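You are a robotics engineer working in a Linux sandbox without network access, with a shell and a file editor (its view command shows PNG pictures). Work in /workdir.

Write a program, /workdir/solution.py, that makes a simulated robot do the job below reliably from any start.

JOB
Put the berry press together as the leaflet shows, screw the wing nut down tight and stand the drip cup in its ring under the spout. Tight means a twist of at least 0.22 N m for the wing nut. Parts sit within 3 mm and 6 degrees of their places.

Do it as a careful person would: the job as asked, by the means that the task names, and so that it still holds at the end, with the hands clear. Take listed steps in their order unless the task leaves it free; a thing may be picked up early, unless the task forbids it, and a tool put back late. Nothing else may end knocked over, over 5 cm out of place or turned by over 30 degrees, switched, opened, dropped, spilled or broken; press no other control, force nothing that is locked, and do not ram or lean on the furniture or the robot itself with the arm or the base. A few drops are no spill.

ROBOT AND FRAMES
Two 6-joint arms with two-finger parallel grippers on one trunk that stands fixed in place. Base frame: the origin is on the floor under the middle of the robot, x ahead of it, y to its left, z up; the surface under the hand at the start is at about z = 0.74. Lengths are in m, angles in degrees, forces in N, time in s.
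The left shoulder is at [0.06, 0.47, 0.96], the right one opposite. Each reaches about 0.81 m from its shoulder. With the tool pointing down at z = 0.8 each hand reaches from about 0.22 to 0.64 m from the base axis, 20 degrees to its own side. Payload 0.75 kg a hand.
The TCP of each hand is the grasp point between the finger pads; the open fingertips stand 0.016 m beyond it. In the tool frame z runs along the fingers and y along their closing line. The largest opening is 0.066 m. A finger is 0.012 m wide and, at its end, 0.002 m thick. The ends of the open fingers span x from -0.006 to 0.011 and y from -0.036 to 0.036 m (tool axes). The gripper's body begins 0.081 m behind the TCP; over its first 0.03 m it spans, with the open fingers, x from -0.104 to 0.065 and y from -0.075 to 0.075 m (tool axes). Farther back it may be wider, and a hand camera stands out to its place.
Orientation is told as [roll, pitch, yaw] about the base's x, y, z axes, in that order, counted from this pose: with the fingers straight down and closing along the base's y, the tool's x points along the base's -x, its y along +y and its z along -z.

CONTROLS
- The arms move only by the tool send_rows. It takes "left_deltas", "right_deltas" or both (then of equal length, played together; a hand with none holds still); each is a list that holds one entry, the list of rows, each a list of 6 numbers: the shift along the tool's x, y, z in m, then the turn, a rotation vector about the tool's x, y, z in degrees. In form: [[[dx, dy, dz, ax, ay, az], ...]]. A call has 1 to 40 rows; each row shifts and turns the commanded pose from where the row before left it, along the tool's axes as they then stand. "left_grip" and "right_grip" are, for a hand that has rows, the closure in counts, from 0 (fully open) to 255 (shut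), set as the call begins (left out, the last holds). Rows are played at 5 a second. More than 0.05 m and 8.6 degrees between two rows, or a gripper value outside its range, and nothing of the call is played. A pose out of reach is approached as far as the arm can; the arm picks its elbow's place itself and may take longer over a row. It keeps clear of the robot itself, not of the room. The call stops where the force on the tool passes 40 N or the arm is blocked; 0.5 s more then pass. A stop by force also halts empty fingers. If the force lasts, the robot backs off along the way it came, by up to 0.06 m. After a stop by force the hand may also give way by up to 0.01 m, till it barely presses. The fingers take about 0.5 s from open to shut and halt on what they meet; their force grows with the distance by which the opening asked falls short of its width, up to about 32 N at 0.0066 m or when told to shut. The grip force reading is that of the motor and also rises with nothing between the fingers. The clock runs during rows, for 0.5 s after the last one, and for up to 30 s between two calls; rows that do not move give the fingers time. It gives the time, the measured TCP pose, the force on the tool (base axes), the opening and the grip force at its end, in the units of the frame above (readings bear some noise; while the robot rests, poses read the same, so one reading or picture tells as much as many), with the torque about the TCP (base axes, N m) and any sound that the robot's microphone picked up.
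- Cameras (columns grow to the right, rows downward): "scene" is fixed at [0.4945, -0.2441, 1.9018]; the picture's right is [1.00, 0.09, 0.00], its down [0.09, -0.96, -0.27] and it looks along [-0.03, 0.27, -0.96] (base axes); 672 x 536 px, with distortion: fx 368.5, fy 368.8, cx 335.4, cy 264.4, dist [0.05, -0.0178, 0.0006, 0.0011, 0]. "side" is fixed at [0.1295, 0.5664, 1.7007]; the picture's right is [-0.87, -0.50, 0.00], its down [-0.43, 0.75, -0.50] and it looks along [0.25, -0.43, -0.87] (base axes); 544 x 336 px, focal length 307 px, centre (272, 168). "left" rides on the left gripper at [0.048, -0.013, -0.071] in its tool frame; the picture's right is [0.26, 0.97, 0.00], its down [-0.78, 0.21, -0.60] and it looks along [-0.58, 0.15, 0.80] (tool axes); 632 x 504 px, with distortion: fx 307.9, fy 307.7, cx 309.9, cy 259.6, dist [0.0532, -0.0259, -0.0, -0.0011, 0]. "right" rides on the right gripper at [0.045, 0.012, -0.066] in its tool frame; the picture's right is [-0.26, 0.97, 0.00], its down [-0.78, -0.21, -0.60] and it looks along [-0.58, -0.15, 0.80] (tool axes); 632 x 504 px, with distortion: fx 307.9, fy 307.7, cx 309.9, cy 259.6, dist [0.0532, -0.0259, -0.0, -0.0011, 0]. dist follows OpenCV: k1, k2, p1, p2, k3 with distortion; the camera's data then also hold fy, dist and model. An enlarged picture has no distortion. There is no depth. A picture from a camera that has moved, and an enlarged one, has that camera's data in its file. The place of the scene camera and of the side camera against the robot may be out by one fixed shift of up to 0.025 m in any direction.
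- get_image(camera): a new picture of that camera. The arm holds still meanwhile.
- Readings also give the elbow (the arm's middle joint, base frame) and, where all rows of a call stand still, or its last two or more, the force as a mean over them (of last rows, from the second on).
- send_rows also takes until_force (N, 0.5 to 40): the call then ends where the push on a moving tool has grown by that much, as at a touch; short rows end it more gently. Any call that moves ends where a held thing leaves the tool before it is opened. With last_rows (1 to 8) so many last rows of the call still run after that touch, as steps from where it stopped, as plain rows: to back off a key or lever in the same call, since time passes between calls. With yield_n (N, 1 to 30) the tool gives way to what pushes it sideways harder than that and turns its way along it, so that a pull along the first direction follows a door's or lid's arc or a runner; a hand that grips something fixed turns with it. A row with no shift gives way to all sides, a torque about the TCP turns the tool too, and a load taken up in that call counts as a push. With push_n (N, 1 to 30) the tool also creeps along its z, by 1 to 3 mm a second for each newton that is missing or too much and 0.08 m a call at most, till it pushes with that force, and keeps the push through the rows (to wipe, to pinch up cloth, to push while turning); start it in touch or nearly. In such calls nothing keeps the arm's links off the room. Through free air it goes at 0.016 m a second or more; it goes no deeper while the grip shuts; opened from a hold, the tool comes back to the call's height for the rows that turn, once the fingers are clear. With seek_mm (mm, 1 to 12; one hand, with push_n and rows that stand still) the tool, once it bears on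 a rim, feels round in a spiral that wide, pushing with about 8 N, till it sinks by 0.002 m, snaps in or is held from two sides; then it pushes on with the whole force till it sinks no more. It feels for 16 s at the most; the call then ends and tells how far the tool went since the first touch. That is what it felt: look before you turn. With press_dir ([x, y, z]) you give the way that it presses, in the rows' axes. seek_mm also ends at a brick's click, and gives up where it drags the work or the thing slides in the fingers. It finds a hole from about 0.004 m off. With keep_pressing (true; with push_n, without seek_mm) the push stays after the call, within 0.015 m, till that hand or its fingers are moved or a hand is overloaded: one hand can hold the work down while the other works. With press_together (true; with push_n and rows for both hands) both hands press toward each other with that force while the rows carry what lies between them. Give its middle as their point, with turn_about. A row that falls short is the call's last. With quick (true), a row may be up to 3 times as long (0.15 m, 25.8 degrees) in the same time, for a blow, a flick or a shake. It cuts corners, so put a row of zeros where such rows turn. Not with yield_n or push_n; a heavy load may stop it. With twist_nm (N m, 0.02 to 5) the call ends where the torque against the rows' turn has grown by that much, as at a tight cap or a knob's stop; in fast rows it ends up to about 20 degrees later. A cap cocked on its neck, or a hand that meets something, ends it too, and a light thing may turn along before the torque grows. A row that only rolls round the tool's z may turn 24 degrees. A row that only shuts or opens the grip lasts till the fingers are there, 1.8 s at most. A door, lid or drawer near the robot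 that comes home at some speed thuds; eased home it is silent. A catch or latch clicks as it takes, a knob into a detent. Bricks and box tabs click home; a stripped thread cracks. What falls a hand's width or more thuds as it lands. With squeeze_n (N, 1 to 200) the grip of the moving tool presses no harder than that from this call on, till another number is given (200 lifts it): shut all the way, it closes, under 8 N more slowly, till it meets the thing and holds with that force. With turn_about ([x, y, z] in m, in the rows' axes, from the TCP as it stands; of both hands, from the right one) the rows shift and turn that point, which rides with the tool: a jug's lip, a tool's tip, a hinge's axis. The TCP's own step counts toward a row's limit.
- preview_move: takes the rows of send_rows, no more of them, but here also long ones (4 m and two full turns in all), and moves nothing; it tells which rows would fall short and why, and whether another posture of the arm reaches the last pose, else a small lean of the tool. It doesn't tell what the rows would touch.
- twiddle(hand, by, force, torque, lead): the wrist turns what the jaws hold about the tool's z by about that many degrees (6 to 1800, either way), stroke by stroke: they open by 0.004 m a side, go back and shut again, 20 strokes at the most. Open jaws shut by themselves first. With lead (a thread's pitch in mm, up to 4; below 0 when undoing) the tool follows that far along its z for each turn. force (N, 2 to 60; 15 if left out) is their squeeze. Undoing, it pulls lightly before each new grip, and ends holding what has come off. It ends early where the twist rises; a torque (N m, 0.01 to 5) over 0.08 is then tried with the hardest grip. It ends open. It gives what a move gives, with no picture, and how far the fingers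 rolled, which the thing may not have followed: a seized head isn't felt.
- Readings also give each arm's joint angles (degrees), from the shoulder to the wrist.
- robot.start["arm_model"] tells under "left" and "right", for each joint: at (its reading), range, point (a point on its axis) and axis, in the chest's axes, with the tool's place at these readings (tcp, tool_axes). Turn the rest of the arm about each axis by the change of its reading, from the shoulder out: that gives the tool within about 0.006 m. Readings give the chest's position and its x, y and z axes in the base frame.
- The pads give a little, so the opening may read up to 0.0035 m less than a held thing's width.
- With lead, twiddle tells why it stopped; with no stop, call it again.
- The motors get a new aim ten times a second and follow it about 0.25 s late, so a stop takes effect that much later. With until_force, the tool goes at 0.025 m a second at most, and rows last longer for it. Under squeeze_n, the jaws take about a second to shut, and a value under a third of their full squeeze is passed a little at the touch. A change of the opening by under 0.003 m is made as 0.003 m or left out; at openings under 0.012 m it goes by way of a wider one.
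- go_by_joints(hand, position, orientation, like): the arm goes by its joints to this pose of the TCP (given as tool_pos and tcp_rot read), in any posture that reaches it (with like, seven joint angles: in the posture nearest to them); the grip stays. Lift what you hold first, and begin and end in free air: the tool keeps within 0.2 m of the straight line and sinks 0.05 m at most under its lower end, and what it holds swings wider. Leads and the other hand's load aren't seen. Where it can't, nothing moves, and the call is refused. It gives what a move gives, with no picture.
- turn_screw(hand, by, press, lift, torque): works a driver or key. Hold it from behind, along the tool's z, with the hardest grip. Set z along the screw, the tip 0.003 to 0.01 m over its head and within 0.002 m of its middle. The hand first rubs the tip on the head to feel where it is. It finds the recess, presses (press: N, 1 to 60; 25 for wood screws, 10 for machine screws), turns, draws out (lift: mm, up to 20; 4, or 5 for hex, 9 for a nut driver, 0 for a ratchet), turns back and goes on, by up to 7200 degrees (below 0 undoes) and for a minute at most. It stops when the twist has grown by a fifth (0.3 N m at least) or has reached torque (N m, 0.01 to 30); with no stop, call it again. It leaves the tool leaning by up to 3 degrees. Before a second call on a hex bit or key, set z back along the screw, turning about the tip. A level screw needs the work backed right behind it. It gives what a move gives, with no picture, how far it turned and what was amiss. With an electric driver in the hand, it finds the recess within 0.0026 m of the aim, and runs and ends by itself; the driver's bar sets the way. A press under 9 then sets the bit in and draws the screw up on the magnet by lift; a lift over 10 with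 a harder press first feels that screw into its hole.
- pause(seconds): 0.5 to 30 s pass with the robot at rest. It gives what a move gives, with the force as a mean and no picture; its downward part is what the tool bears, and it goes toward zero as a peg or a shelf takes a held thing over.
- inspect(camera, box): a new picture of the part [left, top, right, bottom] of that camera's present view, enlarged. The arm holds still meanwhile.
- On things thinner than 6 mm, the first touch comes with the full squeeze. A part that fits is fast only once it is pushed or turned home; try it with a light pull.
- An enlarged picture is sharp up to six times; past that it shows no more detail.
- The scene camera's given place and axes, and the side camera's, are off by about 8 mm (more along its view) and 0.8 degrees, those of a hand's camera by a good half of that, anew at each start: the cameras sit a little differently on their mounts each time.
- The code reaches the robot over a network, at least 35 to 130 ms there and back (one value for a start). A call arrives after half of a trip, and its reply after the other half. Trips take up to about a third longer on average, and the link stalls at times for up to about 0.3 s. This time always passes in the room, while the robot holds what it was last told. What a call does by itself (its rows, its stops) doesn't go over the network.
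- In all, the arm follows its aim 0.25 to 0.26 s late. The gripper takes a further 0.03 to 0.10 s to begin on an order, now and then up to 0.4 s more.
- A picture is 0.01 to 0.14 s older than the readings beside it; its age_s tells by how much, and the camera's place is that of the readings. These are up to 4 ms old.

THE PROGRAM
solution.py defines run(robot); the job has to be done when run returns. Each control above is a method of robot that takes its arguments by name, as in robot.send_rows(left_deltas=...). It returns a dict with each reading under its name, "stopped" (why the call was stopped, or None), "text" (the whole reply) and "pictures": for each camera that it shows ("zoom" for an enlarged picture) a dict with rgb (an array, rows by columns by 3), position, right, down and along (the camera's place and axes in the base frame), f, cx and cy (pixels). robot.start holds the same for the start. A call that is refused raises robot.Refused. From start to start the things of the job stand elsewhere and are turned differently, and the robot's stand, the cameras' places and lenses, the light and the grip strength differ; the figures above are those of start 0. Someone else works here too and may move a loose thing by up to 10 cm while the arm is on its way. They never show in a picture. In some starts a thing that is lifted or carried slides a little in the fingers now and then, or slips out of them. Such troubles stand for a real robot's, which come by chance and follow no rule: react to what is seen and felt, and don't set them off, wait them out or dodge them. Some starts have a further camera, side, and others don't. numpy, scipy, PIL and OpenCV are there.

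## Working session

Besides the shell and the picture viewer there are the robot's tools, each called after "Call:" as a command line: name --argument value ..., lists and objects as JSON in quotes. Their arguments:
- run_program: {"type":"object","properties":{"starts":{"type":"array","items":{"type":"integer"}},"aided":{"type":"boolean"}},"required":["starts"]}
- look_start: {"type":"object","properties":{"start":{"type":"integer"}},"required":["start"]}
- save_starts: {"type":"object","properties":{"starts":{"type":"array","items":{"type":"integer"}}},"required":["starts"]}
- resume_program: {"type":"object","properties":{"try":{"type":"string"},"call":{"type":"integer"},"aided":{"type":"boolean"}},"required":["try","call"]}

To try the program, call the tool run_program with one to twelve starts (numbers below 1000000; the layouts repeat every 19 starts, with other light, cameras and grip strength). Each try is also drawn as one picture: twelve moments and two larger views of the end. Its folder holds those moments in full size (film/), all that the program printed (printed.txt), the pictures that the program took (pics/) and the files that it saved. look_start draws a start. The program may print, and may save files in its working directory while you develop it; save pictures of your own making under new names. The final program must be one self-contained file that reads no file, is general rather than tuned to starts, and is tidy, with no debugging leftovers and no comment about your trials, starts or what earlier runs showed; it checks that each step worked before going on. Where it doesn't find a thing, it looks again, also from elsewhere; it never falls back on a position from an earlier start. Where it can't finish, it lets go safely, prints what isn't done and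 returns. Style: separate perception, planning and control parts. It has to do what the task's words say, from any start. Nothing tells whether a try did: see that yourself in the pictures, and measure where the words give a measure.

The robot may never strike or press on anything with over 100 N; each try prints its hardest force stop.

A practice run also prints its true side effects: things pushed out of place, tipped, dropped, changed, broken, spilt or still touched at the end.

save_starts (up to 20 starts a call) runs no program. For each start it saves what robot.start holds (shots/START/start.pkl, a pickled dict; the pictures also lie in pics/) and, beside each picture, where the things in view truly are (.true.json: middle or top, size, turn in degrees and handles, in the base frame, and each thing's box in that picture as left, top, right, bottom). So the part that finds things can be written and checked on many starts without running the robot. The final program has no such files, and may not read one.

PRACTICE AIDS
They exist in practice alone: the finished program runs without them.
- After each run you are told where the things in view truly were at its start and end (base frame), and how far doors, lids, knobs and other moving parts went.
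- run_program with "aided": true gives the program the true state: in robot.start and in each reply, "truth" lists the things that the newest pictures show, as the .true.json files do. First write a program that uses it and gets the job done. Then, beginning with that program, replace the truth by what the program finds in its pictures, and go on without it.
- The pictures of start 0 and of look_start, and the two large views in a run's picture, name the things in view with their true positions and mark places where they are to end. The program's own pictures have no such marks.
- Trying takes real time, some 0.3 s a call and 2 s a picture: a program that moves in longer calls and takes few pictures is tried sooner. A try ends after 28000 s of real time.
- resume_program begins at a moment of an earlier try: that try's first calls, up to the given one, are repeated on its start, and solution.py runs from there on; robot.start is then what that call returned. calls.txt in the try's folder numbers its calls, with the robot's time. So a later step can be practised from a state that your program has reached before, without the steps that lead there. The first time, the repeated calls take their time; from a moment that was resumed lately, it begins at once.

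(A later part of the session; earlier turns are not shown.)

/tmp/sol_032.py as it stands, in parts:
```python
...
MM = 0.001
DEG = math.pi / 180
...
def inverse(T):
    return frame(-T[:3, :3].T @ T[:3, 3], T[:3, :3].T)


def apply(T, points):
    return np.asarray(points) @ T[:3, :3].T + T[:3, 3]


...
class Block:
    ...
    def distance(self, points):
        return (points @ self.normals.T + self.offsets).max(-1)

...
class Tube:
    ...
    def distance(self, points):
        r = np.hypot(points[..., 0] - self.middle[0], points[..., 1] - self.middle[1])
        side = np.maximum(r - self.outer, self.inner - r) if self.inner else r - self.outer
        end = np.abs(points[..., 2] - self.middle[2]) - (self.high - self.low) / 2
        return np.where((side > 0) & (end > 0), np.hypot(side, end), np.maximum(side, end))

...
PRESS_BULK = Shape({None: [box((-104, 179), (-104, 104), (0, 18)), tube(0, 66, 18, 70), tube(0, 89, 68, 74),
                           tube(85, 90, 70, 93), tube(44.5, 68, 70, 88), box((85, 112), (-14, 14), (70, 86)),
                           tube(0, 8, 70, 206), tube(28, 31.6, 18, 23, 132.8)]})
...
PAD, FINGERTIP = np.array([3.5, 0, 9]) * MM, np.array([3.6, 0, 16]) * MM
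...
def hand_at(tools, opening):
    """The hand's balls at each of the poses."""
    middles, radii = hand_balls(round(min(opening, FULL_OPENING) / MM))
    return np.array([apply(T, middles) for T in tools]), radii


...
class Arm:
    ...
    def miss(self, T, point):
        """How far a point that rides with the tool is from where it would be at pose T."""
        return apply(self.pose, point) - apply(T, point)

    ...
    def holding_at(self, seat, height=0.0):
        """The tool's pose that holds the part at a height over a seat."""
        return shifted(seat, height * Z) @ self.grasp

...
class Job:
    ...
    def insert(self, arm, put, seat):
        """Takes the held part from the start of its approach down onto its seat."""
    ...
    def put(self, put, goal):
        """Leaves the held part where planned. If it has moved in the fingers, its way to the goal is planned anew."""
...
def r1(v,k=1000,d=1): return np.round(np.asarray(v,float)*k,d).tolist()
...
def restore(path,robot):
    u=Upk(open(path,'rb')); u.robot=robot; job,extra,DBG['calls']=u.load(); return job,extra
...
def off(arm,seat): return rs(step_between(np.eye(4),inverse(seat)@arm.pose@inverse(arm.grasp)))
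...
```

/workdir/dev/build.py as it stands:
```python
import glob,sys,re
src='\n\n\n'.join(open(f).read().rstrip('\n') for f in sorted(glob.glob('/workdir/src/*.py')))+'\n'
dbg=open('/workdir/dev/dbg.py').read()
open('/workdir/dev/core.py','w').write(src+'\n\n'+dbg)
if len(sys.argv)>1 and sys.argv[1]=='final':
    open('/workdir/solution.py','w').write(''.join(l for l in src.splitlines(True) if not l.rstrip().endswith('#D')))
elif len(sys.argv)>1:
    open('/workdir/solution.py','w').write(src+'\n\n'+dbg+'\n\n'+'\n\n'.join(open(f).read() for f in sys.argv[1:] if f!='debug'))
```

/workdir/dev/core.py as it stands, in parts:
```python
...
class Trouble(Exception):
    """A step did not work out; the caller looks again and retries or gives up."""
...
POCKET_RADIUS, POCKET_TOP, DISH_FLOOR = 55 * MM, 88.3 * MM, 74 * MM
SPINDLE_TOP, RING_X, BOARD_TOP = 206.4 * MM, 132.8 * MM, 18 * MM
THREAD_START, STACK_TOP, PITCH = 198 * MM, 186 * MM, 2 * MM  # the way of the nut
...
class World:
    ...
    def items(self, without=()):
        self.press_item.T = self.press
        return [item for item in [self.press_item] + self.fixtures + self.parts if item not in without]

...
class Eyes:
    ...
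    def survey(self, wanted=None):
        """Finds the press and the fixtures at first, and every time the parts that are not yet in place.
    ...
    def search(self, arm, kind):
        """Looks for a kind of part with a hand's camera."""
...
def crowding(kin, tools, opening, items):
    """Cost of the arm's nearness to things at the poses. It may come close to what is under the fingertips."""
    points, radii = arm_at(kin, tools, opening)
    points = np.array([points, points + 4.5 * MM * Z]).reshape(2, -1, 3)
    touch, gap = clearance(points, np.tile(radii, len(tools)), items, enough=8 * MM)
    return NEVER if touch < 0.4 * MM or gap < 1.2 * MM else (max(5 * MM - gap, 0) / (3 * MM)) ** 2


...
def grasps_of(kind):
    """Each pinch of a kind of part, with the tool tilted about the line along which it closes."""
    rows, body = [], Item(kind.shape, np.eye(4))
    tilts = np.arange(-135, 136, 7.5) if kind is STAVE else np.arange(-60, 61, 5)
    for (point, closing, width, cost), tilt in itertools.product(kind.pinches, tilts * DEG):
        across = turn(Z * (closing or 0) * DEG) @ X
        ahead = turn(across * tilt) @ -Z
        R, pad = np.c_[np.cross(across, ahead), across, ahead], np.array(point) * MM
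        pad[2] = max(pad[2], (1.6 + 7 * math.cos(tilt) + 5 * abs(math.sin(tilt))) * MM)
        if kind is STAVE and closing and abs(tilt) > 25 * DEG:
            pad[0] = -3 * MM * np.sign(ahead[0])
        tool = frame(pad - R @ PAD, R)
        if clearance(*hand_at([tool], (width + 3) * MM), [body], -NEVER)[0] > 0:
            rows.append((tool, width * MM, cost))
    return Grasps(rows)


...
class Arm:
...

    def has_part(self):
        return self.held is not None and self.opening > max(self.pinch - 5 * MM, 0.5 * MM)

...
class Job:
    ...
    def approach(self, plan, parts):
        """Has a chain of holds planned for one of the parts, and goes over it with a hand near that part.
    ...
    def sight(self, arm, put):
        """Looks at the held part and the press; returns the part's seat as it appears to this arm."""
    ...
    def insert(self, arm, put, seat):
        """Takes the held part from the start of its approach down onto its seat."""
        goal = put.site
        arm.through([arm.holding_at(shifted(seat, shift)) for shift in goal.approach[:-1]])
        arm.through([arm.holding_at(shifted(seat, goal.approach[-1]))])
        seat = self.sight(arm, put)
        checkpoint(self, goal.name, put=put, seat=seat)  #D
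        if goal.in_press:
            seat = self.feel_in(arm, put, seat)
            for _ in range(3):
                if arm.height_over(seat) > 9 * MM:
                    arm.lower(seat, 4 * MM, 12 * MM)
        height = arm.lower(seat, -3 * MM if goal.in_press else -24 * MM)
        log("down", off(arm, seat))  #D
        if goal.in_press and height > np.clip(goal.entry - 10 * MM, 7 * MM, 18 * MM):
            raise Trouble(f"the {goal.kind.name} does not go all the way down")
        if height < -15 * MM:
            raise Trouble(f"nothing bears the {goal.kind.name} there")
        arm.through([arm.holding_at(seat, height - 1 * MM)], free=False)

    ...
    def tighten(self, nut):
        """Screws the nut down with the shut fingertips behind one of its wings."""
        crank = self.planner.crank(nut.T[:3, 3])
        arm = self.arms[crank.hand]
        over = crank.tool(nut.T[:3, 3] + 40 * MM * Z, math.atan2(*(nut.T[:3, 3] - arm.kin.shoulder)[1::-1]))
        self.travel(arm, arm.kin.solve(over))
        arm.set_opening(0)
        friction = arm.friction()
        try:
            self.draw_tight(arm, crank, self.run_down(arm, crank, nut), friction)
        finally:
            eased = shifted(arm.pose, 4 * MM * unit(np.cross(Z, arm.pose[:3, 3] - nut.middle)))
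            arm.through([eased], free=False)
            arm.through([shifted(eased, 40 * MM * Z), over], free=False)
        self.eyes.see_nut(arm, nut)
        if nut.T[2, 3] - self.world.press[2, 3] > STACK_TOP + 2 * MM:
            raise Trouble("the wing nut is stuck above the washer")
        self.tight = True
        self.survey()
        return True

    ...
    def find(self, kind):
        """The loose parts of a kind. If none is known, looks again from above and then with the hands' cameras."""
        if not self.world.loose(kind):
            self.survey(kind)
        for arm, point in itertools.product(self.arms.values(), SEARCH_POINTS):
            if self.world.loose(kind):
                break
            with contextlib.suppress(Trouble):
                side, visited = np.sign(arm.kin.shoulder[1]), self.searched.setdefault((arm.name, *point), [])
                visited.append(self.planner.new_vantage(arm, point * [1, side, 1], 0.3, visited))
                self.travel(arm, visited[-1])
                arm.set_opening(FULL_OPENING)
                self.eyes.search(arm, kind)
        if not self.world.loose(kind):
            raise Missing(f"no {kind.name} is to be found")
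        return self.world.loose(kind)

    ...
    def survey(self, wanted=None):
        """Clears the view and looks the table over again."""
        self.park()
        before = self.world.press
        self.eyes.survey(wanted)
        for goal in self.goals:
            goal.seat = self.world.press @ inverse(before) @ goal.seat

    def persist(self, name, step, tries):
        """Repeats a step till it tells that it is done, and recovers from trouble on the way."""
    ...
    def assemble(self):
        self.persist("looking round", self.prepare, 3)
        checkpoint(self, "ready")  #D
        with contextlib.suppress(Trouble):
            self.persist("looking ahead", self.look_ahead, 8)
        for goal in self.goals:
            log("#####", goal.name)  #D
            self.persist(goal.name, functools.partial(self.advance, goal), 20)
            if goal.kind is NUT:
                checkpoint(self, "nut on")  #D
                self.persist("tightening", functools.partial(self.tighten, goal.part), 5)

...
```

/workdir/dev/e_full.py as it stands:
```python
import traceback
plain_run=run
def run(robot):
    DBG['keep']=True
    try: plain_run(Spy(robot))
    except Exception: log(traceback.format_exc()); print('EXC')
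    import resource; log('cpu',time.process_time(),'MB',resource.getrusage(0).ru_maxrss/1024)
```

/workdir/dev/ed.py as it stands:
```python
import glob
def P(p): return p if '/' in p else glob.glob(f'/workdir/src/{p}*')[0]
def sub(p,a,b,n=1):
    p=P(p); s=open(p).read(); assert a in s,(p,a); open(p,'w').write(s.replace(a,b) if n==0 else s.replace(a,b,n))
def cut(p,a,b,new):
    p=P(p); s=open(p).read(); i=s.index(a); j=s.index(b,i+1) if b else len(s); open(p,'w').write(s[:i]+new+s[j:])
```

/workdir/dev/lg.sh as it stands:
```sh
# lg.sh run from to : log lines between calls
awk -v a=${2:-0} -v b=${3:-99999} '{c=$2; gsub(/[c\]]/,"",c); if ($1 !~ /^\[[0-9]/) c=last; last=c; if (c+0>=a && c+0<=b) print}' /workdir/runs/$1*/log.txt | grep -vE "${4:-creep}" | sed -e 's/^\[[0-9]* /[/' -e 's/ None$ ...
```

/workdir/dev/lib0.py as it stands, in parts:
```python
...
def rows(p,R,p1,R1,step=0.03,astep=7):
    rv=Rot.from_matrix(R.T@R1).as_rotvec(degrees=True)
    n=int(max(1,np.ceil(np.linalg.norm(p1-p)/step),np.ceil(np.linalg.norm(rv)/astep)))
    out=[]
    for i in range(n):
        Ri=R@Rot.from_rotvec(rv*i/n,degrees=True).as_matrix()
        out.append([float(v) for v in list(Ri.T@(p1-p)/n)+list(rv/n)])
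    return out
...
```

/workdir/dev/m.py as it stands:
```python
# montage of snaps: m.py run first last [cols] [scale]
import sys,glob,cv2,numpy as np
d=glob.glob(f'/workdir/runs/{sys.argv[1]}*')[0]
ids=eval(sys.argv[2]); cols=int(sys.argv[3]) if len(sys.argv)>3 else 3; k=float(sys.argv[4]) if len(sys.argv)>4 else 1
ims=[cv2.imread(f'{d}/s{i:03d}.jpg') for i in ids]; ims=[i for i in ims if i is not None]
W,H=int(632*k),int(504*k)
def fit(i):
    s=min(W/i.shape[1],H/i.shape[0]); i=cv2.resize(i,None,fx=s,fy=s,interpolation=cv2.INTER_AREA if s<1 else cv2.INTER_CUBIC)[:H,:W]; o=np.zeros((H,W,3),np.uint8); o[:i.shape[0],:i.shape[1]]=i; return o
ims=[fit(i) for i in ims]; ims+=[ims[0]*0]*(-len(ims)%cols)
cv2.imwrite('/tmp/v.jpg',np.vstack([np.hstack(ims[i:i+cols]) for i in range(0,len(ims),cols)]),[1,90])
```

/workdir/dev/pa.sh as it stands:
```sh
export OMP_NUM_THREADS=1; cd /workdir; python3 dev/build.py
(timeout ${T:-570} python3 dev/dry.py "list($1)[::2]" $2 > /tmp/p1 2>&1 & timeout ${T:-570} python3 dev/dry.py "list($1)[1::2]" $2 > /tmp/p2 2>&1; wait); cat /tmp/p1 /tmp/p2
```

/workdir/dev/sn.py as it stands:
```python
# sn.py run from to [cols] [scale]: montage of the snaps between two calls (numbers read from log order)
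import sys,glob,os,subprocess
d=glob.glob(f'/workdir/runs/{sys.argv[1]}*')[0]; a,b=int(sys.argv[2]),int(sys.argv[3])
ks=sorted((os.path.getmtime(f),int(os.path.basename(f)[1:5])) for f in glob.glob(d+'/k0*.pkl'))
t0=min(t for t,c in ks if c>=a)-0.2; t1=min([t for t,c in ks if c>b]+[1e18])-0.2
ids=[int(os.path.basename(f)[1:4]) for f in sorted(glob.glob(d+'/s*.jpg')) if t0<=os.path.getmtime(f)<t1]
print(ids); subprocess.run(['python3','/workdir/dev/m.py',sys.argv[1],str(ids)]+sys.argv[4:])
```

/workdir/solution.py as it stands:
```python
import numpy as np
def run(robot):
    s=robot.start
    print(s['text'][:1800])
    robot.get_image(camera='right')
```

```bash
cd /workdir; cp /tmp/sol_032.py solution.py; export OMP_NUM_THREADS=1; ls runs/032_start26/ck*cup*; cat > dev/t.py <<'E'
import sys,glob; sys.path.insert(0,'dev')
from why import *
for f in sorted(glob.glob('runs/032_start26/ck*cup*')):
    job,e=restore(f,None); arm=job.arms['right']; seat=e['seat']; put=e['put']
    print(f,'sag',r1(arm.sag,1/DEG),'side',arm.side,'miss',r1(arm.miss(arm.aimed_pose,PAD)),'force',arm.force,'off',off(arm,seat))
    press=seat@inverse(put.pose)@job.world.press
    for h in (12,8,5,0):
        T=arm.holding_at(seat,h*MM); pts,r=hand_at([T],arm.opening); L=apply(inverse(press),pts[0]); d=PRESS_BULK.distance(L)-r; k=d.argmin()
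        print('  ',h,round(d[k]*1000,1),r1(L[k],d=0),r1(apply(inverse(T),pts[0][k]),d=0),r[k])
    print(np.round(inverse(press)@T,3))
E
python3 dev/t.py; python3 dev/sn.py 032_start26 860 890 3 0.8
```

```text
runs/032_start26/ck0866_drip_cup.pkl
runs/032_start26/ck0875_drip_cup.pkl
runs/032_start26/ck0866_drip_cup.pkl sag [0.8, 0.4, -1.2, 0.6, -0.6, 0.8] side [ 1.  1. -1. -1.  1.  1.] miss [4.6, -10.2, 2.0] force [-12.1 -15.1   8. ] off [-8.8, 6.0, 13.7]mm [0.7, 0.7, 0.5]deg
   12 2.5 [102.0, -18.0, 90.0] [-14.0, 31.0, -23.0] 0.0019500000000000001
   8 2.5 [102.0, -18.0, 86.0] [-14.0, 31.0, -23.0] 0.0019500000000000001
   5 2.5 [102.0, -18.0, 83.0] [-14.0, 31.0, -23.0] 0.0019500000000000001
   0 1.8 [100.0, -18.0, 89.0] [-18.0, 33.0, -33.0] 0.0024500000000000004
[[ 0.86  -0.503 -0.086  0.128]
 [-0.501 -0.864  0.047  0.003]
 [-0.099  0.002 -0.995  0.054]
 [ 0.     0.     0.     1.   ]]
runs/032_start26/ck0875_drip_cup.pkl sag [0.1, -0.2, -0.1, 0.1, 0.1, -0.8] side [ 1.  1. -1. -1.  1.  1.] miss [0.8, 0.2, 0.1] force [-3.3 -3.2  1.6] off [-0.5, -1.3, 11.8]mm [-0.1, 0.0, 0.2]deg
   12 2.5 [102.0, -18.0, 90.0] [-14.0, 31.0, -23.0] 0.0019500000000000001
   8 2.5 [102.0, -18.0, 86.0] [-14.0, 31.0, -23.0] 0.0019500000000000001
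   5 2.5 [102.0, -18.0, 83.0] [-14.0, 31.0, -23.0] 0.0019500000000000001
   0 1.8 [100.0, -18.0, 89.0] [-18.0, 33.0, -33.0] 0.0024500000000000004
[[ 0.86  -0.503 -0.087  0.128]
 [-0.501 -0.864  0.047  0.003]
 [-0.099  0.003 -0.995  0.054]
 [ 0.     0.     0.     1.   ]]
[112, 113, 114, 115, 116, 117]
```

View /tmp/v.jpg

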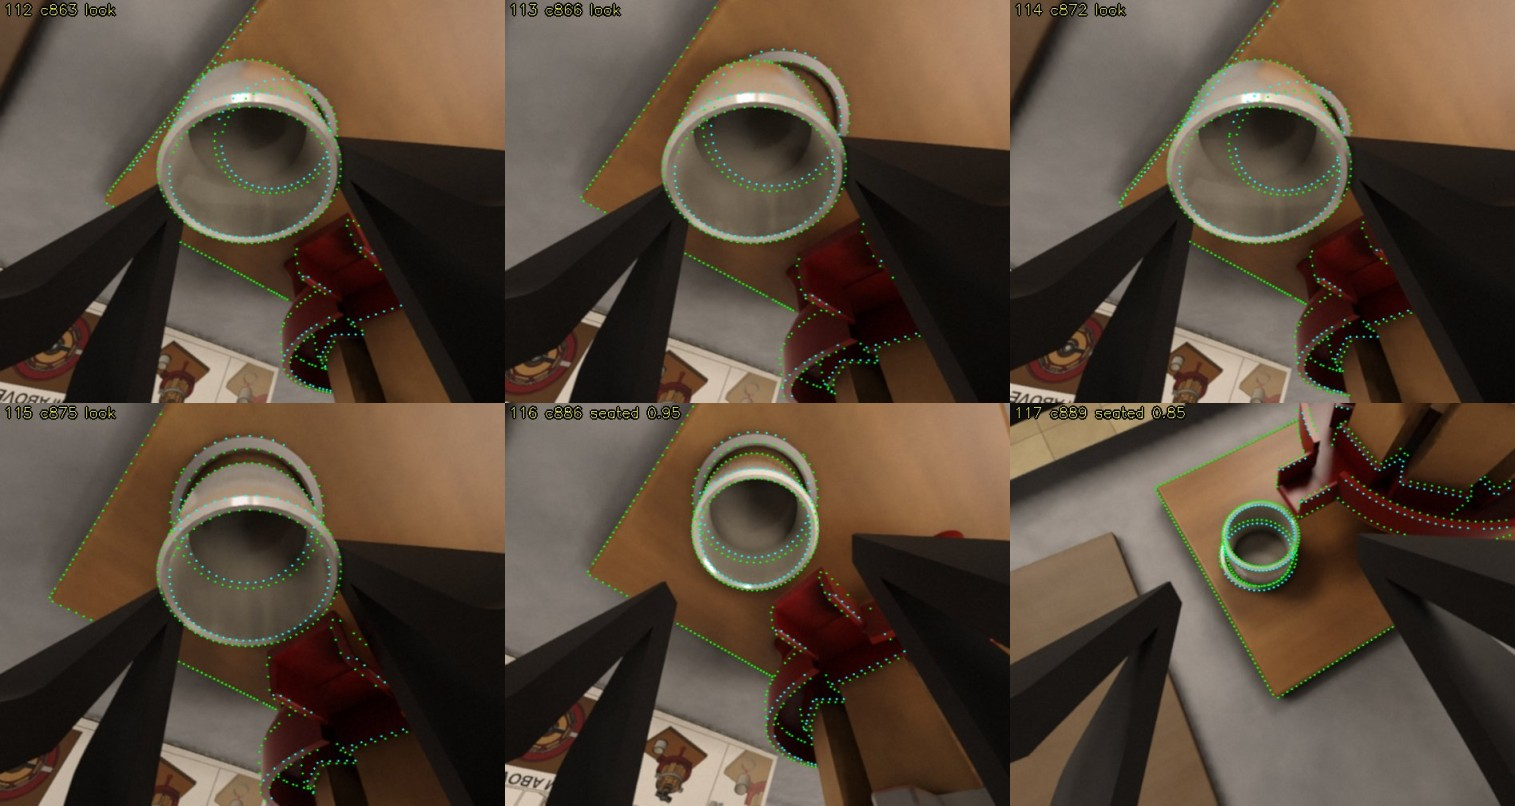

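```bash
cd /workdir; export OMP_NUM_THREADS=1; cat > dev/stat.py <<'E'
import sys,glob,re,collections
S=collections.defaultdict(list)
for pat in sys.argv[1:]:
  for f in sorted(glob.glob(f'runs/{pat}*/log.txt')):
    key=None;n=0
    for l in open(f):
        m=re.search(r'\] (chain|anew) (.*)',l)
        if m:
            hs=m.group(2).split(' > '); h=hs[1] if m.group(1)=='chain' and len(hs)>1 else hs[0]
            g=re.search(r'w(\d+)z(\d+) t(-?\d+)',h)
            if g:
                nm=h.split(':')[0]; t=abs(int(g.group(3)))
                key=('S w'+g.group(1)+(' top' if int(g.group(2))>60 else '') if re.match(r'S\d',nm) else nm)+(' t>35' if t>35 else '')
        if '] try ' in l: n+=1
        if '] in ' in l or 'does not go in' in l: S[key].append(n if '] in ' in l else -n); n=0
for k in sorted(S,key=str): print(k,len(S[k]),dict(sorted(collections.Counter(S[k]).items())))
E
python3 dev/stat.py 027 028 029 030 032; cat > dev/t.py <<'E'
import sys,glob; sys.path.insert(0,'dev')
from why import *
R=[]
for f in sorted(glob.glob('runs/029*/ck*')+glob.glob('runs/03[02]*/ck*')):
    job,e=restore(f,None)
    if 'put' not in e: continue
    arm=job.arms[e['put'].hand]; R.append((np.linalg.norm(arm.miss(arm.aimed_pose,PAD))*1000,np.linalg.norm(arm.force),f))
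R.sort(); print(len(R),np.percentile([r[0] for r in R],[50,90,99])); [print(round(a,1),round(b,1),f) for a,b,f in R[-8:]]
R.sort(key=lambda r:r[1]); [print(round(a,1),round(b,1),f) for a,b,f in R[-6:]]
E
python3 dev/t.py
```

```text
S w14 108 {1: 72, 2: 20, 3: 6, 4: 4, 5: 3, 7: 2, 8: 1}
S w14 t>35 6 {1: 4, 2: 1, 16: 1}
S w32 t>35 12 {1: 5, 2: 3, 4: 2, 6: 1, 8: 1}
S w32 top t>35 2 {-18: 1, 10: 1}
S w6 top 2 {1: 1, 7: 1}
S w6 top t>35 5 {1: 3, 2: 1, 3: 1}
drip  12 {-18: 1, 1: 8, 3: 1, 7: 1, 8: 1}
hoop 14 {1: 14}
lower 9 {1: 7, 2: 2}
lower t>35 5 {1: 4, 7: 1}
press 8 {1: 5, 2: 3}
press t>35 6 {1: 4, 2: 2}
sieve 12 {1: 11, 3: 1}
sieve t>35 7 {1: 6, 3: 1}
thrus 7 {1: 7}
thrus t>35 7 {1: 4, 2: 2, 3: 1}
upper 9 {1: 7, 2: 2}
upper t>35 3 {1: 2, 2: 1}
wing  7 {1: 5, 2: 1, 3: 1}
wing  t>35 5 {1: 1, 3: 1, 4: 2, 15: 1}
231 [1.74051944 3.42594651 8.78240408]
5.1 4.5 runs/030_start39/ck0106_stave_3.pkl
5.5 12.5 runs/032_start27/ck0109_stave_3.pkl
5.9 24.0 runs/032_start25/ck0402_press_plate.pkl
6.2 6.4 runs/030_start41/ck0597_upper_spacer_block.pkl
7.3 12.0 runs/029_start33/ck0629_thrust_washer.pkl
9.4 4.6 runs/029_start23/ck0499_press_plate.pkl
10.7 1.8 runs/032_start25/ck0518_thrust_washer.pkl
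11.4 20.9 runs/032_start26/ck0866_drip_cup.pkl
2.6 20.2 runs/029_start23/ck0106_stave_2.pkl
1.9 20.4 runs/029_start33/ck0481_press_plate.pkl
11.4 20.9 runs/032_start26/ck0866_drip_cup.pkl
2.3 21.2 runs/032_start29/ck0138_stave_2.pkl
3.4 22.7 runs/029_start23/ck0655_thrust_washer.pkl
5.9 24.0 runs/032_start25/ck0402_press_plate.pkl
```

```bash
cd /workdir; bash dev/lg.sh 032_start29 495 545 'creep|lower'; echo ......; bash dev/lg.sh 032_start29 900 1084 'creep|   lower' | head -90
```

```text
[c497] press 0.76 0.34 [-0.3, -0.2, -1.4]mm [0.0, 0.0, -0.2]deg [0.11, 0.09, 0.14]
[c497] seated 0.79 0.83 0.8 [-0.3, 0.4, 1.8]mm [0.4, 0.7, -0.2]deg
[c497] ##### hoop
[c497] ===== at[54,41]:l 0.0 w12z9 t0 o34 > hoop:l 0.0 w12z9 t0 o27
[c500] see hoop 0.89 0.4 [-0.5, 2.5, -1.6]mm [1.6, 1.7, 0.1]deg
[c500] chain at[53,41]:l 0.0 w12z9 t-2 o34 > hoop:l 0.0 w12z9 t-0 o27
[c503] see hoop 0.82 0.48 [-0.1, 1.2, -1.7]mm [0.0, -0.1, -0.4]deg
[c506] at part [-0.8, 1.2, 1.1]
[c508] closed [11.5, 12.0]
[c514] held 0 0.41 0.49 [-1.5, -1.7, 2.3]mm [0.1, 2.4, 1.4]deg [0.28, 0.27, 0.26]
[c514] press 0.8 0.37 [-0.0, 0.9, -1.3]mm [-0.3, 0.0, -0.1]deg [0.17, 0.14, 0.29]
[c515] held 0 0.47 0.55 [-1.0, -1.5, 1.6]mm [-3.3, 2.6, 1.5]deg [0.33, 0.28, 0.25]
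[c515] press 0.8 0.37 [-0.0, 0.8, -1.3]mm [-0.3, 0.0, -0.1]deg [0.16, 0.14, 0.3]
[c515] slip [-0.6, -0.3, -4.1]mm [-3.3, -2.8, 1.5]deg
[c515] anew hoop:l 0.0 w12z5 t-4 o27
[c518] held 0 0.43 0.48 [1.3, 0.4, 4.7]mm [-1.7, 4.3, -0.1]deg [0.53, 0.33, 0.28]
[c518] press 0.7 0.4 [0.2, 0.6, -1.1]mm [-0.5, -0.0, -0.0]deg [0.19, 0.15, 0.33]
[c519] held 0 0.43 0.48 [0.9, 4.2, 4.8]mm [0.0, 3.8, -3.3]deg [0.23, 0.31, 0.27]
[c519] press 0.69 0.4 [0.2, 0.6, -1.2]mm [-0.5, -0.0, -0.0]deg [0.19, 0.15, 0.32]
[c519] TROUBLE hoop the hoop and its place cannot be made out
[c522] held 0 0.4 0.53 [1.6, -1.4, 4.7]mm [-1.8, 4.5, 1.2]deg [0.23, 0.34, 0.29]
[c522] press 0.69 0.4 [0.2, 0.9, -1.0]mm [-0.5, -0.0, -0.0]deg [0.19, 0.15, 0.34]
[c523] held 0 0.45 0.49 [0.9, 3.4, 5.2]mm [-1.1, 4.0, -2.3]deg [0.26, 0.31, 0.27]
[c523] press 0.69 0.4 [0.2, 0.8, -1.0]mm [-0.5, -0.0, -0.0]deg [0.19, 0.15, 0.34]
[c523] slip [0.2, -0.2, -0.2]mm [-0.9, -4.2, -2.1]deg
[c526] held 0 0.54 0.63 [1.0, -2.1, -2.1]mm [0.8, -0.4, 1.0]deg [0.18, 0.26, 0.21]
[c526] press 0.71 0.39 [0.2, -0.1, -1.1]mm [-0.8, -0.0, -0.1]deg [0.16, 0.13, 0.22]
[c529] try 0 [0.2, -1.6, 15.7]mm [-0.1, -0.0, -0.2]deg
[c533] in 0 [0.3, 0.7, 10.5]mm [0.3, -0.1, -0.3]deg
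[c536] down [0.6, 1.5, 2.0]mm [0.5, -0.2, -0.4]deg
[c540] press 0.68 0.41 [0.1, -0.1, -1.3]mm [-0.8, -0.0, -0.1]deg [0.17, 0.14, 0.26]
[c540] seated 0.72 0.77 0.28 [2.8, 0.5, -0.9]mm [-0.5, 0.8, -0.3]deg
[c540] ##### press plate
[c540] ===== at[35,-29]:r 0.6 w34z50 t45 o56 > press:r 1.7 w34z50 t45 o49
[c545] see press plate 0.73 1.0 [0.1, 0.3, 2.0]mm [-0.2, -0.1, -0.0]deg
[c545] chain at[35,-29]:r 0.6 w34z50 t45 o56 > press:r 1.7 w34z50 t45 o49
......
[c918] follow 0.83 [-0.0, -0.1, 0.0]mm [0.0, 0.0, 0.0]deg
[c918] survey [] 16
[c918] ##### drip cup
[c918] ===== at[45,-42]:r 0.1 w54z24 t15 o66 > drip :r 0.2 w54z24 t15 o66
[c921] see drip cup 1.0 1.0 [-1.0, 4.1, 6.6]mm [1.2, -0.9, 0.0]deg
[c921] chain at[45,-42]:r 0.1 w54z24 t15 o66 > drip :r 0.2 w54z24 t15 o66
[c924] see drip cup 0.93 1.0 [0.6, -0.1, 0.2]mm [-0.1, -0.0, 0.0]deg
[c927] at part [-0.3, 0.6, -1.3]
[c929] closed [52.2, 54.0]
[c934] held 0 0.82 0.84 [-0.6, -0.0, -0.5]mm [0.0, -0.6, 0.0]deg [0.2, 0.16, 0.1]
[c934] press 0.86 0.1 [0.1, 1.5, 1.8]mm [0.2, 0.2, -0.0]deg [0.2, 0.08, 0.25]
[c934] slip [0.0, 0.3, 0.4]mm [0.6, -0.1, 0.1]deg
[c937] held 0 0.8 0.81 [0.0, 0.1, 0.0]mm [-0.2, -0.0, -0.1]deg [0.25, 0.22, 0.1]
[c937] press 0.84 0.08 [0.6, 1.7, 0.5]mm [-0.4, 0.1, -0.0]deg [0.21, 0.1, 0.22]
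[c940] try 0 [-1.6, -0.8, 4.5]mm [-0.3, 0.1, -0.1]deg
[c946] try 1 [0.9, -0.3, 5.5]mm [0.1, -0.3, -0.1]deg
[c952] try 2 [-2.8, 0.7, 6.4]mm [0.4, 0.4, 0.3]deg
[c957] held 0 0.8 0.82 [-0.1, -0.1, -0.1]mm [0.1, -0.1, 0.0]deg [0.25, 0.21, 0.1]
[c957] press 0.79 0.08 [-0.2, 1.6, 2.1]mm [0.5, 0.0, 0.3]deg [0.19, 0.1, 0.18]
[c960] try 3 [2.1, 1.0, 7.8]mm [0.2, -0.2, -0.1]deg
[c966] try 4 [-1.7, -1.5, 6.1]mm [-0.3, 0.1, 0.1]deg
[c971] try 5 [1.8, 0.3, 7.8]mm [0.1, -0.4, -0.1]deg
[c976] held 0 0.78 0.8 [-0.4, 0.1, -0.4]mm [-0.2, -0.5, -0.1]deg [0.25, 0.2, 0.1]
[c976] press 0.85 0.08 [-0.0, 1.2, 1.8]mm [0.4, 0.1, 0.2]deg [0.2, 0.1, 0.17]
[c979] try 6 [-1.7, -1.5, 6.1]mm [-0.0, 0.4, 0.0]deg
[c985] try 7 [-1.1, -2.2, 5.7]mm [-0.2, 0.3, -0.3]deg
[c990] try 8 [1.9, -0.1, 5.0]mm [-0.2, 0.1, 0.1]deg
[c995] held 0 0.77 0.8 [-0.0, 0.1, -0.6]mm [-0.2, -0.1, -0.1]deg [0.24, 0.21, 0.1]
[c995] press 0.8 0.08 [0.1, 1.6, 2.0]mm [0.4, -0.0, 0.2]deg [0.2, 0.1, 0.18]
[c998] try 9 [-2.6, 0.4, 6.3]mm [-0.0, -0.1, 0.2]deg
[c1004] try 10 [-0.8, -0.5, 5.1]mm [-0.0, 0.2, 0.1]deg
[c1009] try 11 [0.3, 1.2, 6.6]mm [-0.1, 0.1, -0.2]deg
[c1014] held 0 0.75 0.79 [-0.1, -0.1, -0.1]mm [0.2, -0.2, 0.1]deg [0.26, 0.22, 0.11]
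[c1014] press 0.66 0.08 [-0.2, 1.5, 1.8]mm [0.3, -0.1, 0.2]deg [0.2, 0.1, 0.18]
[c1017] try 12 [-3.1, -1.9, 5.9]mm [0.0, 0.1, 0.1]deg
[c1021] try 13 [2.8, 0.1, 6.7]mm [-0.0, -0.1, 0.2]deg
[c1027] try 14 [-1.0, 0.6, 6.7]mm [-0.1, 0.1, 0.0]deg
[c1032] held 0 0.75 0.78 [0.2, 0.1, -0.1]mm [-0.3, 0.5, -0.1]deg [0.24, 0.23, 0.1]
[c1032] press 0.73 0.09 [-0.0, 1.4, 1.7]mm [0.4, 0.1, 0.2]deg [0.19, 0.09, 0.17]
[c1035] try 15 [-0.3, -1.5, 7.2]mm [0.4, 0.1, 0.1]deg
[c1041] try 16 [2.4, 1.3, 5.3]mm [0.1, -0.0, -0.3]deg
[c1047] try 17 [-3.7, 0.3, 6.2]mm [-0.1, 0.2, 0.0]deg
[c1051] held 0 0.75 0.75 [-0.1, -0.8, -1.4]mm [1.9, -1.1, 0.6]deg [0.27, 0.36, 0.12]
[c1051] press 0.7 0.08 [0.4, 1.5, 1.8]mm [0.3, 0.2, 0.2]deg [0.18, 0.1, 0.18]
[c1052] TROUBLE drip cup the drip cup does not go in
[c1055] held 0 0.83 0.84 [-0.3, -0.3, 0.0]mm [0.6, -0.5, 0.2]deg [0.29, 0.25, 0.13]
[c1055] press 0.77 0.11 [0.6, 1.3, 2.2]mm [0.4, 0.1, -0.2]deg [0.19, 0.09, 0.31]
[c1055] slip [0.1, 0.1, 0.1]mm [0.5, -0.6, 0.0]deg
[c1058] held 0 0.87 0.85 [0.1, 0.1, 0.0]mm [-0.3, 0.3, -0.1]deg [0.29, 0.28, 0.14]
[c1058] press 0.81 0.09 [-0.2, 1.1, 0.6]mm [-0.3, 0.1, 0.2]deg [0.13, 0.07, 0.19]
[c1061] try 0 [1.0, 1.5, 6.3]mm [-0.0, -0.1, 0.1]deg
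[c1067] try 1 [0.9, 2.4, 8.1]mm [0.3, -0.2, 0.3]deg
[c1073] try 2 [-1.6, -2.2, 5.2]mm [0.0, -0.0, -0.1]deg
[c1076] in 2 [0.3, -0.9, 1.5]mm [0.2, -0.3, 0.3]deg
[c1077] down [0.2, 0.2, 1.5]mm [0.2, -0.3, 0.3]deg
[c1081] press 0.79 0.12 [-0.6, 0.8, 1.2]mm [0.1, 0.2, 0.2]deg [0.15, 0.07, 0.26]
[c1081] seated 0.93 0.9 0.91 [-0.9, -0.9, 2.4]mm [0.9, -0.2, 0.0]deg
[c1084] cpu 206.503542859 MB 335.40234375
```

```bash
cd /workdir; bash dev/lg.sh 032_start29 938 1078 'creep|held|press' | awk '/try/{printf "\n%s %s %s %s %s |",$2,$3,$4,$5,$6} /lower/{printf " %s%s %sN;",$3,$4,$5} /in |down/{printf " %s",$0}' ; echo; for r in runs/02[789]* runs/030* runs/032*; do awk '/##### drip/{f=1} f' $r/log.txt | grep -E "\] down|seated" | tr '\n' ' ' | sed -e 's/\[[0-9]* c[0-9]*\]//g' | cut -c1-170; done | grep .
```

```text
try 0 [-1.6, -0.8, 4.5]mm | [3.0,-0.4] 1.1N; [0.0,2.6] 3.6N; [-3.0,5.4] 5.8N;
try 1 [0.9, -0.3, 5.5]mm | [3.0,-0.4] 3.1N; [0.0,2.5] 5.3N; [-3.0,5.4] 8.0N;
try 2 [-2.8, 0.7, 6.4]mm | [3.0,-0.5] 5.7N; [0.0,2.5] 8.1N; [-3.0,5.3] 10.8N;
try 3 [2.1, 1.0, 7.8]mm | [3.0,0.7] 0.5N; [0.0,2.8] 2.1N; [-3.0,5.9] 5.9N;
try 4 [-1.7, -1.5, 6.1]mm | [3.0,-0.1] 5.0N; [0.0,2.7] 8.9N;
try 5 [1.8, 0.3, 7.8]mm | [3.0,0.0] -1.1N; [0.0,3.0] 2.8N; [-3.0,5.7] 4.6N;
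try 6 [-1.7, -1.5, 6.1]mm | [3.0,2.0] 2.2N; [0.0,2.9] 3.1N; [-3.0,5.7] 5.9N;
try 7 [-1.1, -2.2, 5.7]mm | [3.0,0.2] 4.5N; [0.0,2.9] 6.8N;
try 8 [1.9, -0.1, 5.0]mm | [3.0,-0.2] 1.1N; [0.0,2.6] 3.8N; [-3.0,5.5] 3.5N;
try 9 [-2.6, 0.4, 6.3]mm | [3.0,-0.2] 0.6N; [0.0,2.7] 5.2N; [-3.0,5.6] 8.2N;
try 10 [-0.8, -0.5, 5.1]mm | [3.0,0.1] 6.1N; [-0.0,2.9] 9.1N;
try 11 [0.3, 1.2, 6.6]mm | [3.0,-0.1] 2.9N; [0.0,2.7] 5.9N; [-3.0,5.9] 8.7N;
try 12 [-3.1, -1.9, 5.9]mm | [3.0,3.0] 8.1N;
try 13 [2.8, 0.1, 6.7]mm | [3.0,3.9] 0.1N; [0.0,2.9] 1.0N; [-3.0,5.8] 5.9N;
try 14 [-1.0, 0.6, 6.7]mm | [3.0,2.2] 2.0N; [0.0,3.5] 2.6N; [-3.0,5.7] 5.5N;
try 15 [-0.3, -1.5, 7.2]mm | [3.0,1.7] 1.7N; [0.0,4.2] 0.5N; [-3.0,6.2] 6.6N;
try 16 [2.4, 1.3, 5.3]mm | [3.0,0.5] 1.4N; [0.0,3.0] 4.9N; [-3.0,5.7] 7.9N;
try 17 [-3.7, 0.3, 6.2]mm | [3.0,1.3] 8.1N; [0.0,4.3] 9.3N;
try 0 [1.0, 1.5, 6.3]mm | [3.0,1.9] 1.1N; [0.0,4.4] 1.4N; [-3.0,5.3] 5.9N;
try 1 [0.9, 2.4, 8.1]mm | [3.0,4.0] 0.1N; [0.0,4.2] 1.0N; [-3.0,5.5] 1.9N;
try 2 [-1.6, -2.2, 5.2]mm | [3.0,1.8] 1.3N; [0.0,4.0] 3.1N; [-3.0,4.5] 3.4N; [c1076] in 2 [0.3, -0.9, 1.5]mm [0.2, -0.3, 0.3]deg [-3.0,4.5] -0.2N; [c1077] down [0.2, 0.2, 1.5]mm [0.2, -0.3, 0.3]deg
 down [2.5, 2.1, 2.0]mm [0.5, -0.2, -0.2]deg  seated 0.98 0.98 0.88 [0.1, -0.3, 2.5]mm [-0.4, 0.1, 0.0]deg 
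 down [-0.6, -0.1, -0.4]mm [-0.1, 0.2, 0.2]deg  seated 0.94 0.93 0.74 [-1.6, -1.4, 1.8]mm [0.2, 0.0, -0.0]deg 
 down [3.5, 0.3, 1.4]mm [0.1, -0.5, 0.3]deg  seated 0.94 0.93 0.84 [1.1, -0.3, 2.4]mm [0.2, 0.3, 0.0]deg 
 down [3.6, 0.1, 1.3]mm [0.2, -0.6, -0.1]deg  seated 0.9 0.87 0.85 [1.7, 0.9, 2.3]mm [-0.4, -0.2, 0.0]deg 
 down [-0.3, -3.2, 0.3]mm [-0.5, 0.2, 0.0]deg  seated 0.94 0.93 0.75 [-1.6, -0.8, 1.3]mm [-0.0, 0.0, -0.0]deg 
 down [-1.0, -2.9, 1.2]mm [-0.7, -0.2, -0.2]deg  seated 0.9 0.89 0.78 [0.4, -0.8, 1.2]mm [-0.1, -0.1, -0.0]deg 
 down [-0.7, 2.3, 1.7]mm [0.5, 0.2, 0.1]deg  seated 0.92 0.91 0.82 [-0.1, 1.4, 1.6]mm [-0.6, 0.1, -0.0]deg 
 down [-0.4, -3.4, -0.3]mm [-0.4, 0.3, -0.4]deg  seated 0.95 0.9 0.88 [3.1, 2.1, 0.3]mm [1.4, -1.4, 0.0]deg  seated 0.85 0.85 0.75 [0.6, 1.5, 0.1]mm [-0.1, 0.8, 0.0]deg 
 down [0.1, -1.9, 0.1]mm [-0.4, -0.2, -0.1]deg  seated 0.9 0.89 0.76 [-1.9, 0.2, 1.7]mm [0.5, 0.2, 0.0]deg 
 down [0.2, 0.2, 1.5]mm [0.2, -0.3, 0.3]deg  seated 0.93 0.9 0.91 [-0.9, -0.9, 2.4]mm [0.9, -0.2, 0.0]deg 
```

```bash
cd /workdir; python3 dev/sn.py 032_start29 500 527 4 0.7; cp /tmp/v.jpg /tmp/v1.jpg; python3 dev/sn.py 032_start29 1050 1084 2 0.9; python3 -c "
import cv2,numpy as np
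a=cv2.imread('/tmp/v1.jpg');b=cv2.imread('/tmp/v.jpg');print(a.shape,b.shape)"
```

```text
[69, 70, 71, 72, 73, 74, 75, 76, 77, 78]
(1056, 1768, 3) (1056, 1768, 3)Traceback (most recent call last):
  File "/workdir/dev/sn.py", line 5, in <module>
    t0=min(t for t,c in ks if c>=a)-0.2; t1=min([t for t,c in ks if c>b]+[1e18])-0.2
       ~~~^^^^^^^^^^^^^^^^^^^^^^^^^
ValueError: min() iterable argument is empty
```

View /tmp/v1.jpg

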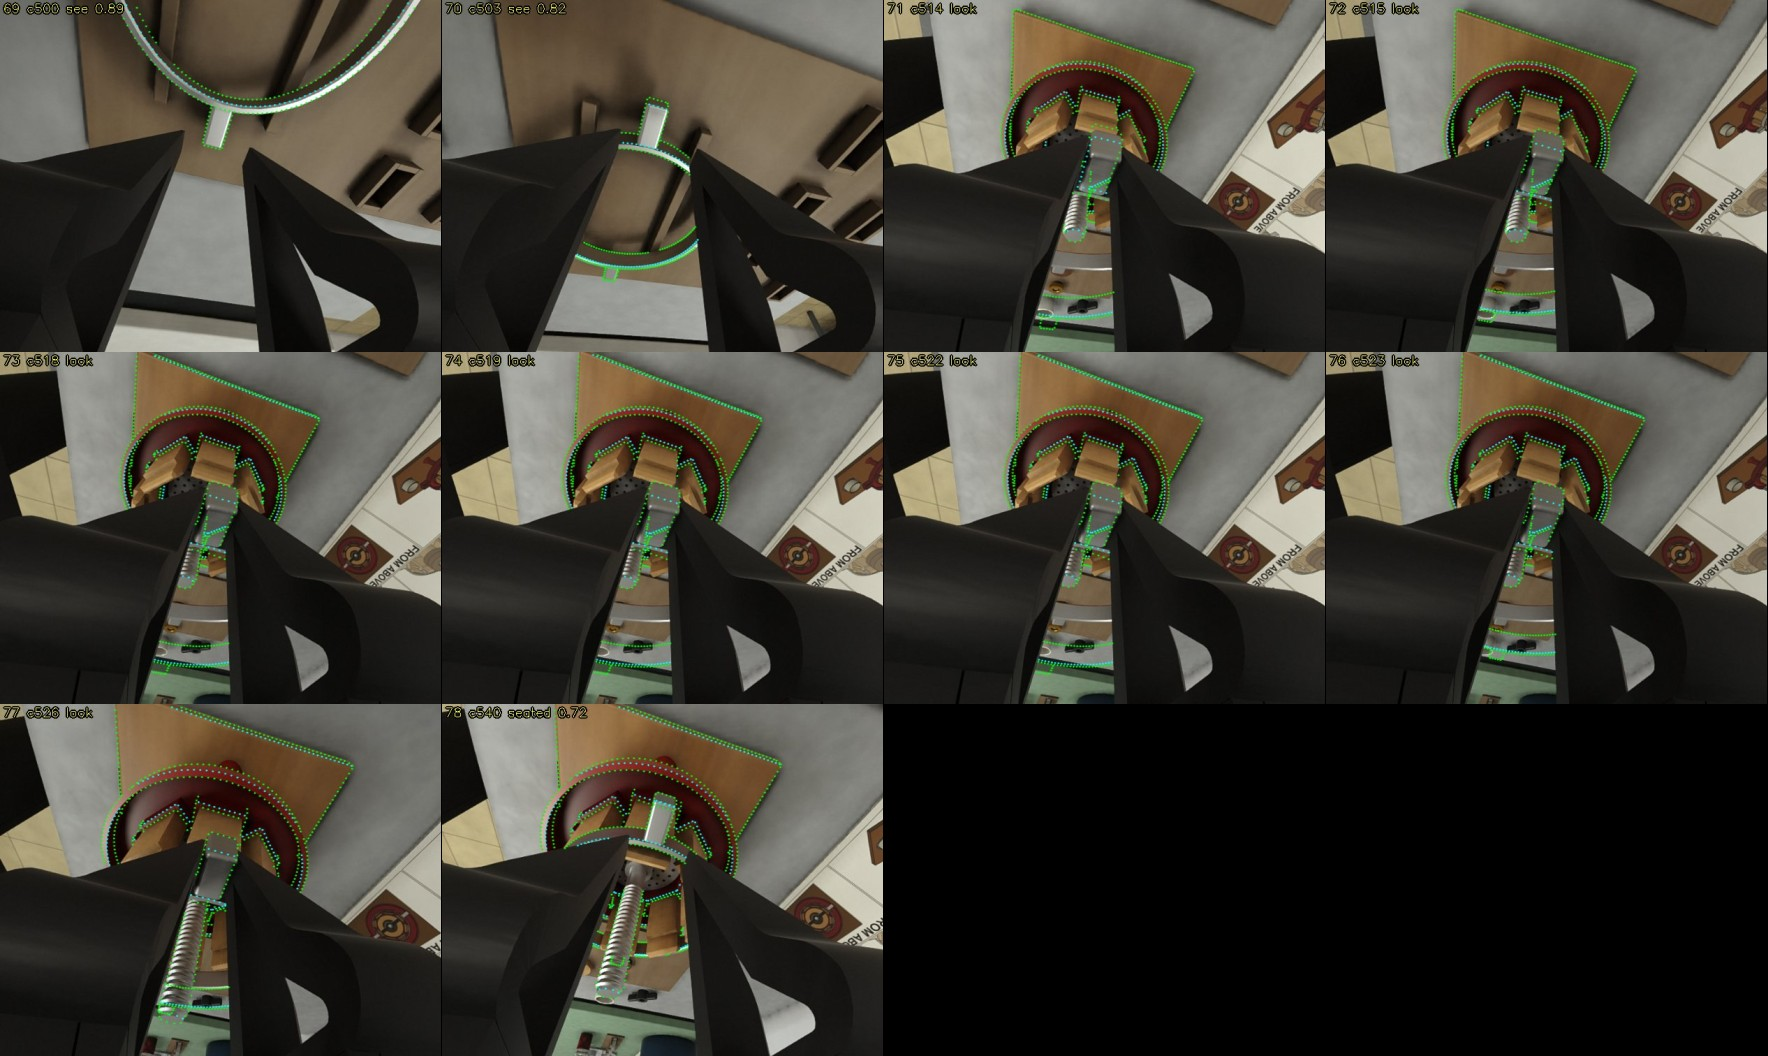

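```bash
cd /workdir; export OMP_NUM_THREADS=1; python3 - <<'E'
import sys; sys.path.insert(0,'dev')
from ed import *
sub('60','STACK_TOP + 2 * MM:','STACK_TOP + 4 * MM:')
sub('60','''                self.persist("tightening", functools.partial(self.tighten, goal.part), 5)''',
'''                with contextlib.suppress(Trouble):
                    self.persist("tightening", functools.partial(self.tighten, goal.part), 5)
                self.survey()''')
sub('60','''        self.tight = True
        self.survey()
''','''        self.tight = True
''')
sub('60','''goal.approach[-1]))])
        seat = self.sight(arm, put)
''','''goal.approach[-1]))])
        if arm.is_caught():
            raise Trouble(f"the {arm.name} hand is caught on the way to the {goal.kind.name}'s place")
        seat = self.sight(arm, put)
''')
sub('50','''    def has_part(self):''','''    def is_caught(self):
        """Whether something holds the hand well off its aim."""
        return np.linalg.norm(self.miss(self.aimed_pose, PAD)) > 8 * MM and np.linalg.norm(self.force) > 15

    def has_part(self):''')
sub('42','''enough=8 * MM)
    return NEVER if touch < 0.4 * MM or gap < 1.2 * MM else (max(5 * MM - gap, 0) / (3 * MM)) ** 2''',
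'''enough=10 * MM)
    if touch < 0.4 * MM or gap < 1.2 * MM:
        return NEVER
    return (max(5 * MM - gap, 0) / (3 * MM)) ** 2 + (10 * MM - gap) / (16 * MM)''')
sub('42','''            rows.append((tool, width * MM, cost))''','''            out_of_sight = apply(inverse(tool), body.middle)[0] < -40 * MM
            rows.append((tool, width * MM, cost + 1.5 * out_of_sight))''')
sub('20','SPINDLE_TOP, RING_X, BOARD_TOP = 206.4 * MM, 132.8 * MM, 18 * MM','SPINDLE_TOP, RING_X, RING_FLOOR = 206.4 * MM, 132.8 * MM, 19.5 * MM')
sub('40','BOARD_TOP','RING_FLOOR')
E
grep -n BOARD_TOP src/*; T=500 bash dev/pa.sh "range(19)" 5
```

```text
0 ok 10s moves 17
2 ok 14s moves 17
4 ok 16s moves 16 
   spacer DRAG o66 at[61,3]:l 3.2 r4 t-38 by[31.0, 74.0] 8s
6 ok 4s moves 16
8 ok 3s moves 16
10 ok 12s moves 17
12 ok 7s moves 16
14 ok 13s moves 16 
   spacer DRAG o66 at[62,1]:r 2.8 r4 t-50 by[-0.0, -80.0] 9s
16 ok 14s moves 19 
   spacer at[64,6]:l 1.9 w50z10 t-45 o66 > spot[37,7]:l 1.3 w50z10 t-45 o65 > spot[37,7]:l 0.3 w50z9 t10 o65 > lower:l 0.2 w50z9 t10 o65 2s
18 ok 3s moves 17 
   wing n at[76,-33]:r 2.0 w32z15 t-45 o54 > spot[54,-35]:r 1.5 w32z15 t-45 o47 > spot[54,-35]:r 0.4 w32z15 t25 o47 > wing :r 0.5 w32z15 t25 o47 1s
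1 ok 4s moves 16
3 ok 16s moves 17
5 ok 10s moves 21 
   drip c at[63,7]:l 1.6 w54z24 t-35 o66 > spot[27,14]:l 0.8 w54z24 t-35 o66 > spot[27,14]:l 0.3 w54z24 t-5 o66 > drip :l 0.3 w54z24 t-5 o66 1s
7 ok 24s moves 19
9 ok 8s moves 17
11 ok 9s moves 19
13 ok 7s moves 16
15 ok 10s moves 17
17 ok 9s moves 18
```

```bash
cd /workdir; python3 - <<'E'
import sys; sys.path.insert(0,'dev')
from ed import *
sub('60','''goal.part), 5)
                self.survey()''','''goal.part), 5)''')
sub('60','''        self.tight = True
''','''        self.tight = True
        self.survey()
''')
E
python3 dev/build.py dev/e_full.py; rm -rf src_034; cp -r src src_034
```

```text
(no output)
```

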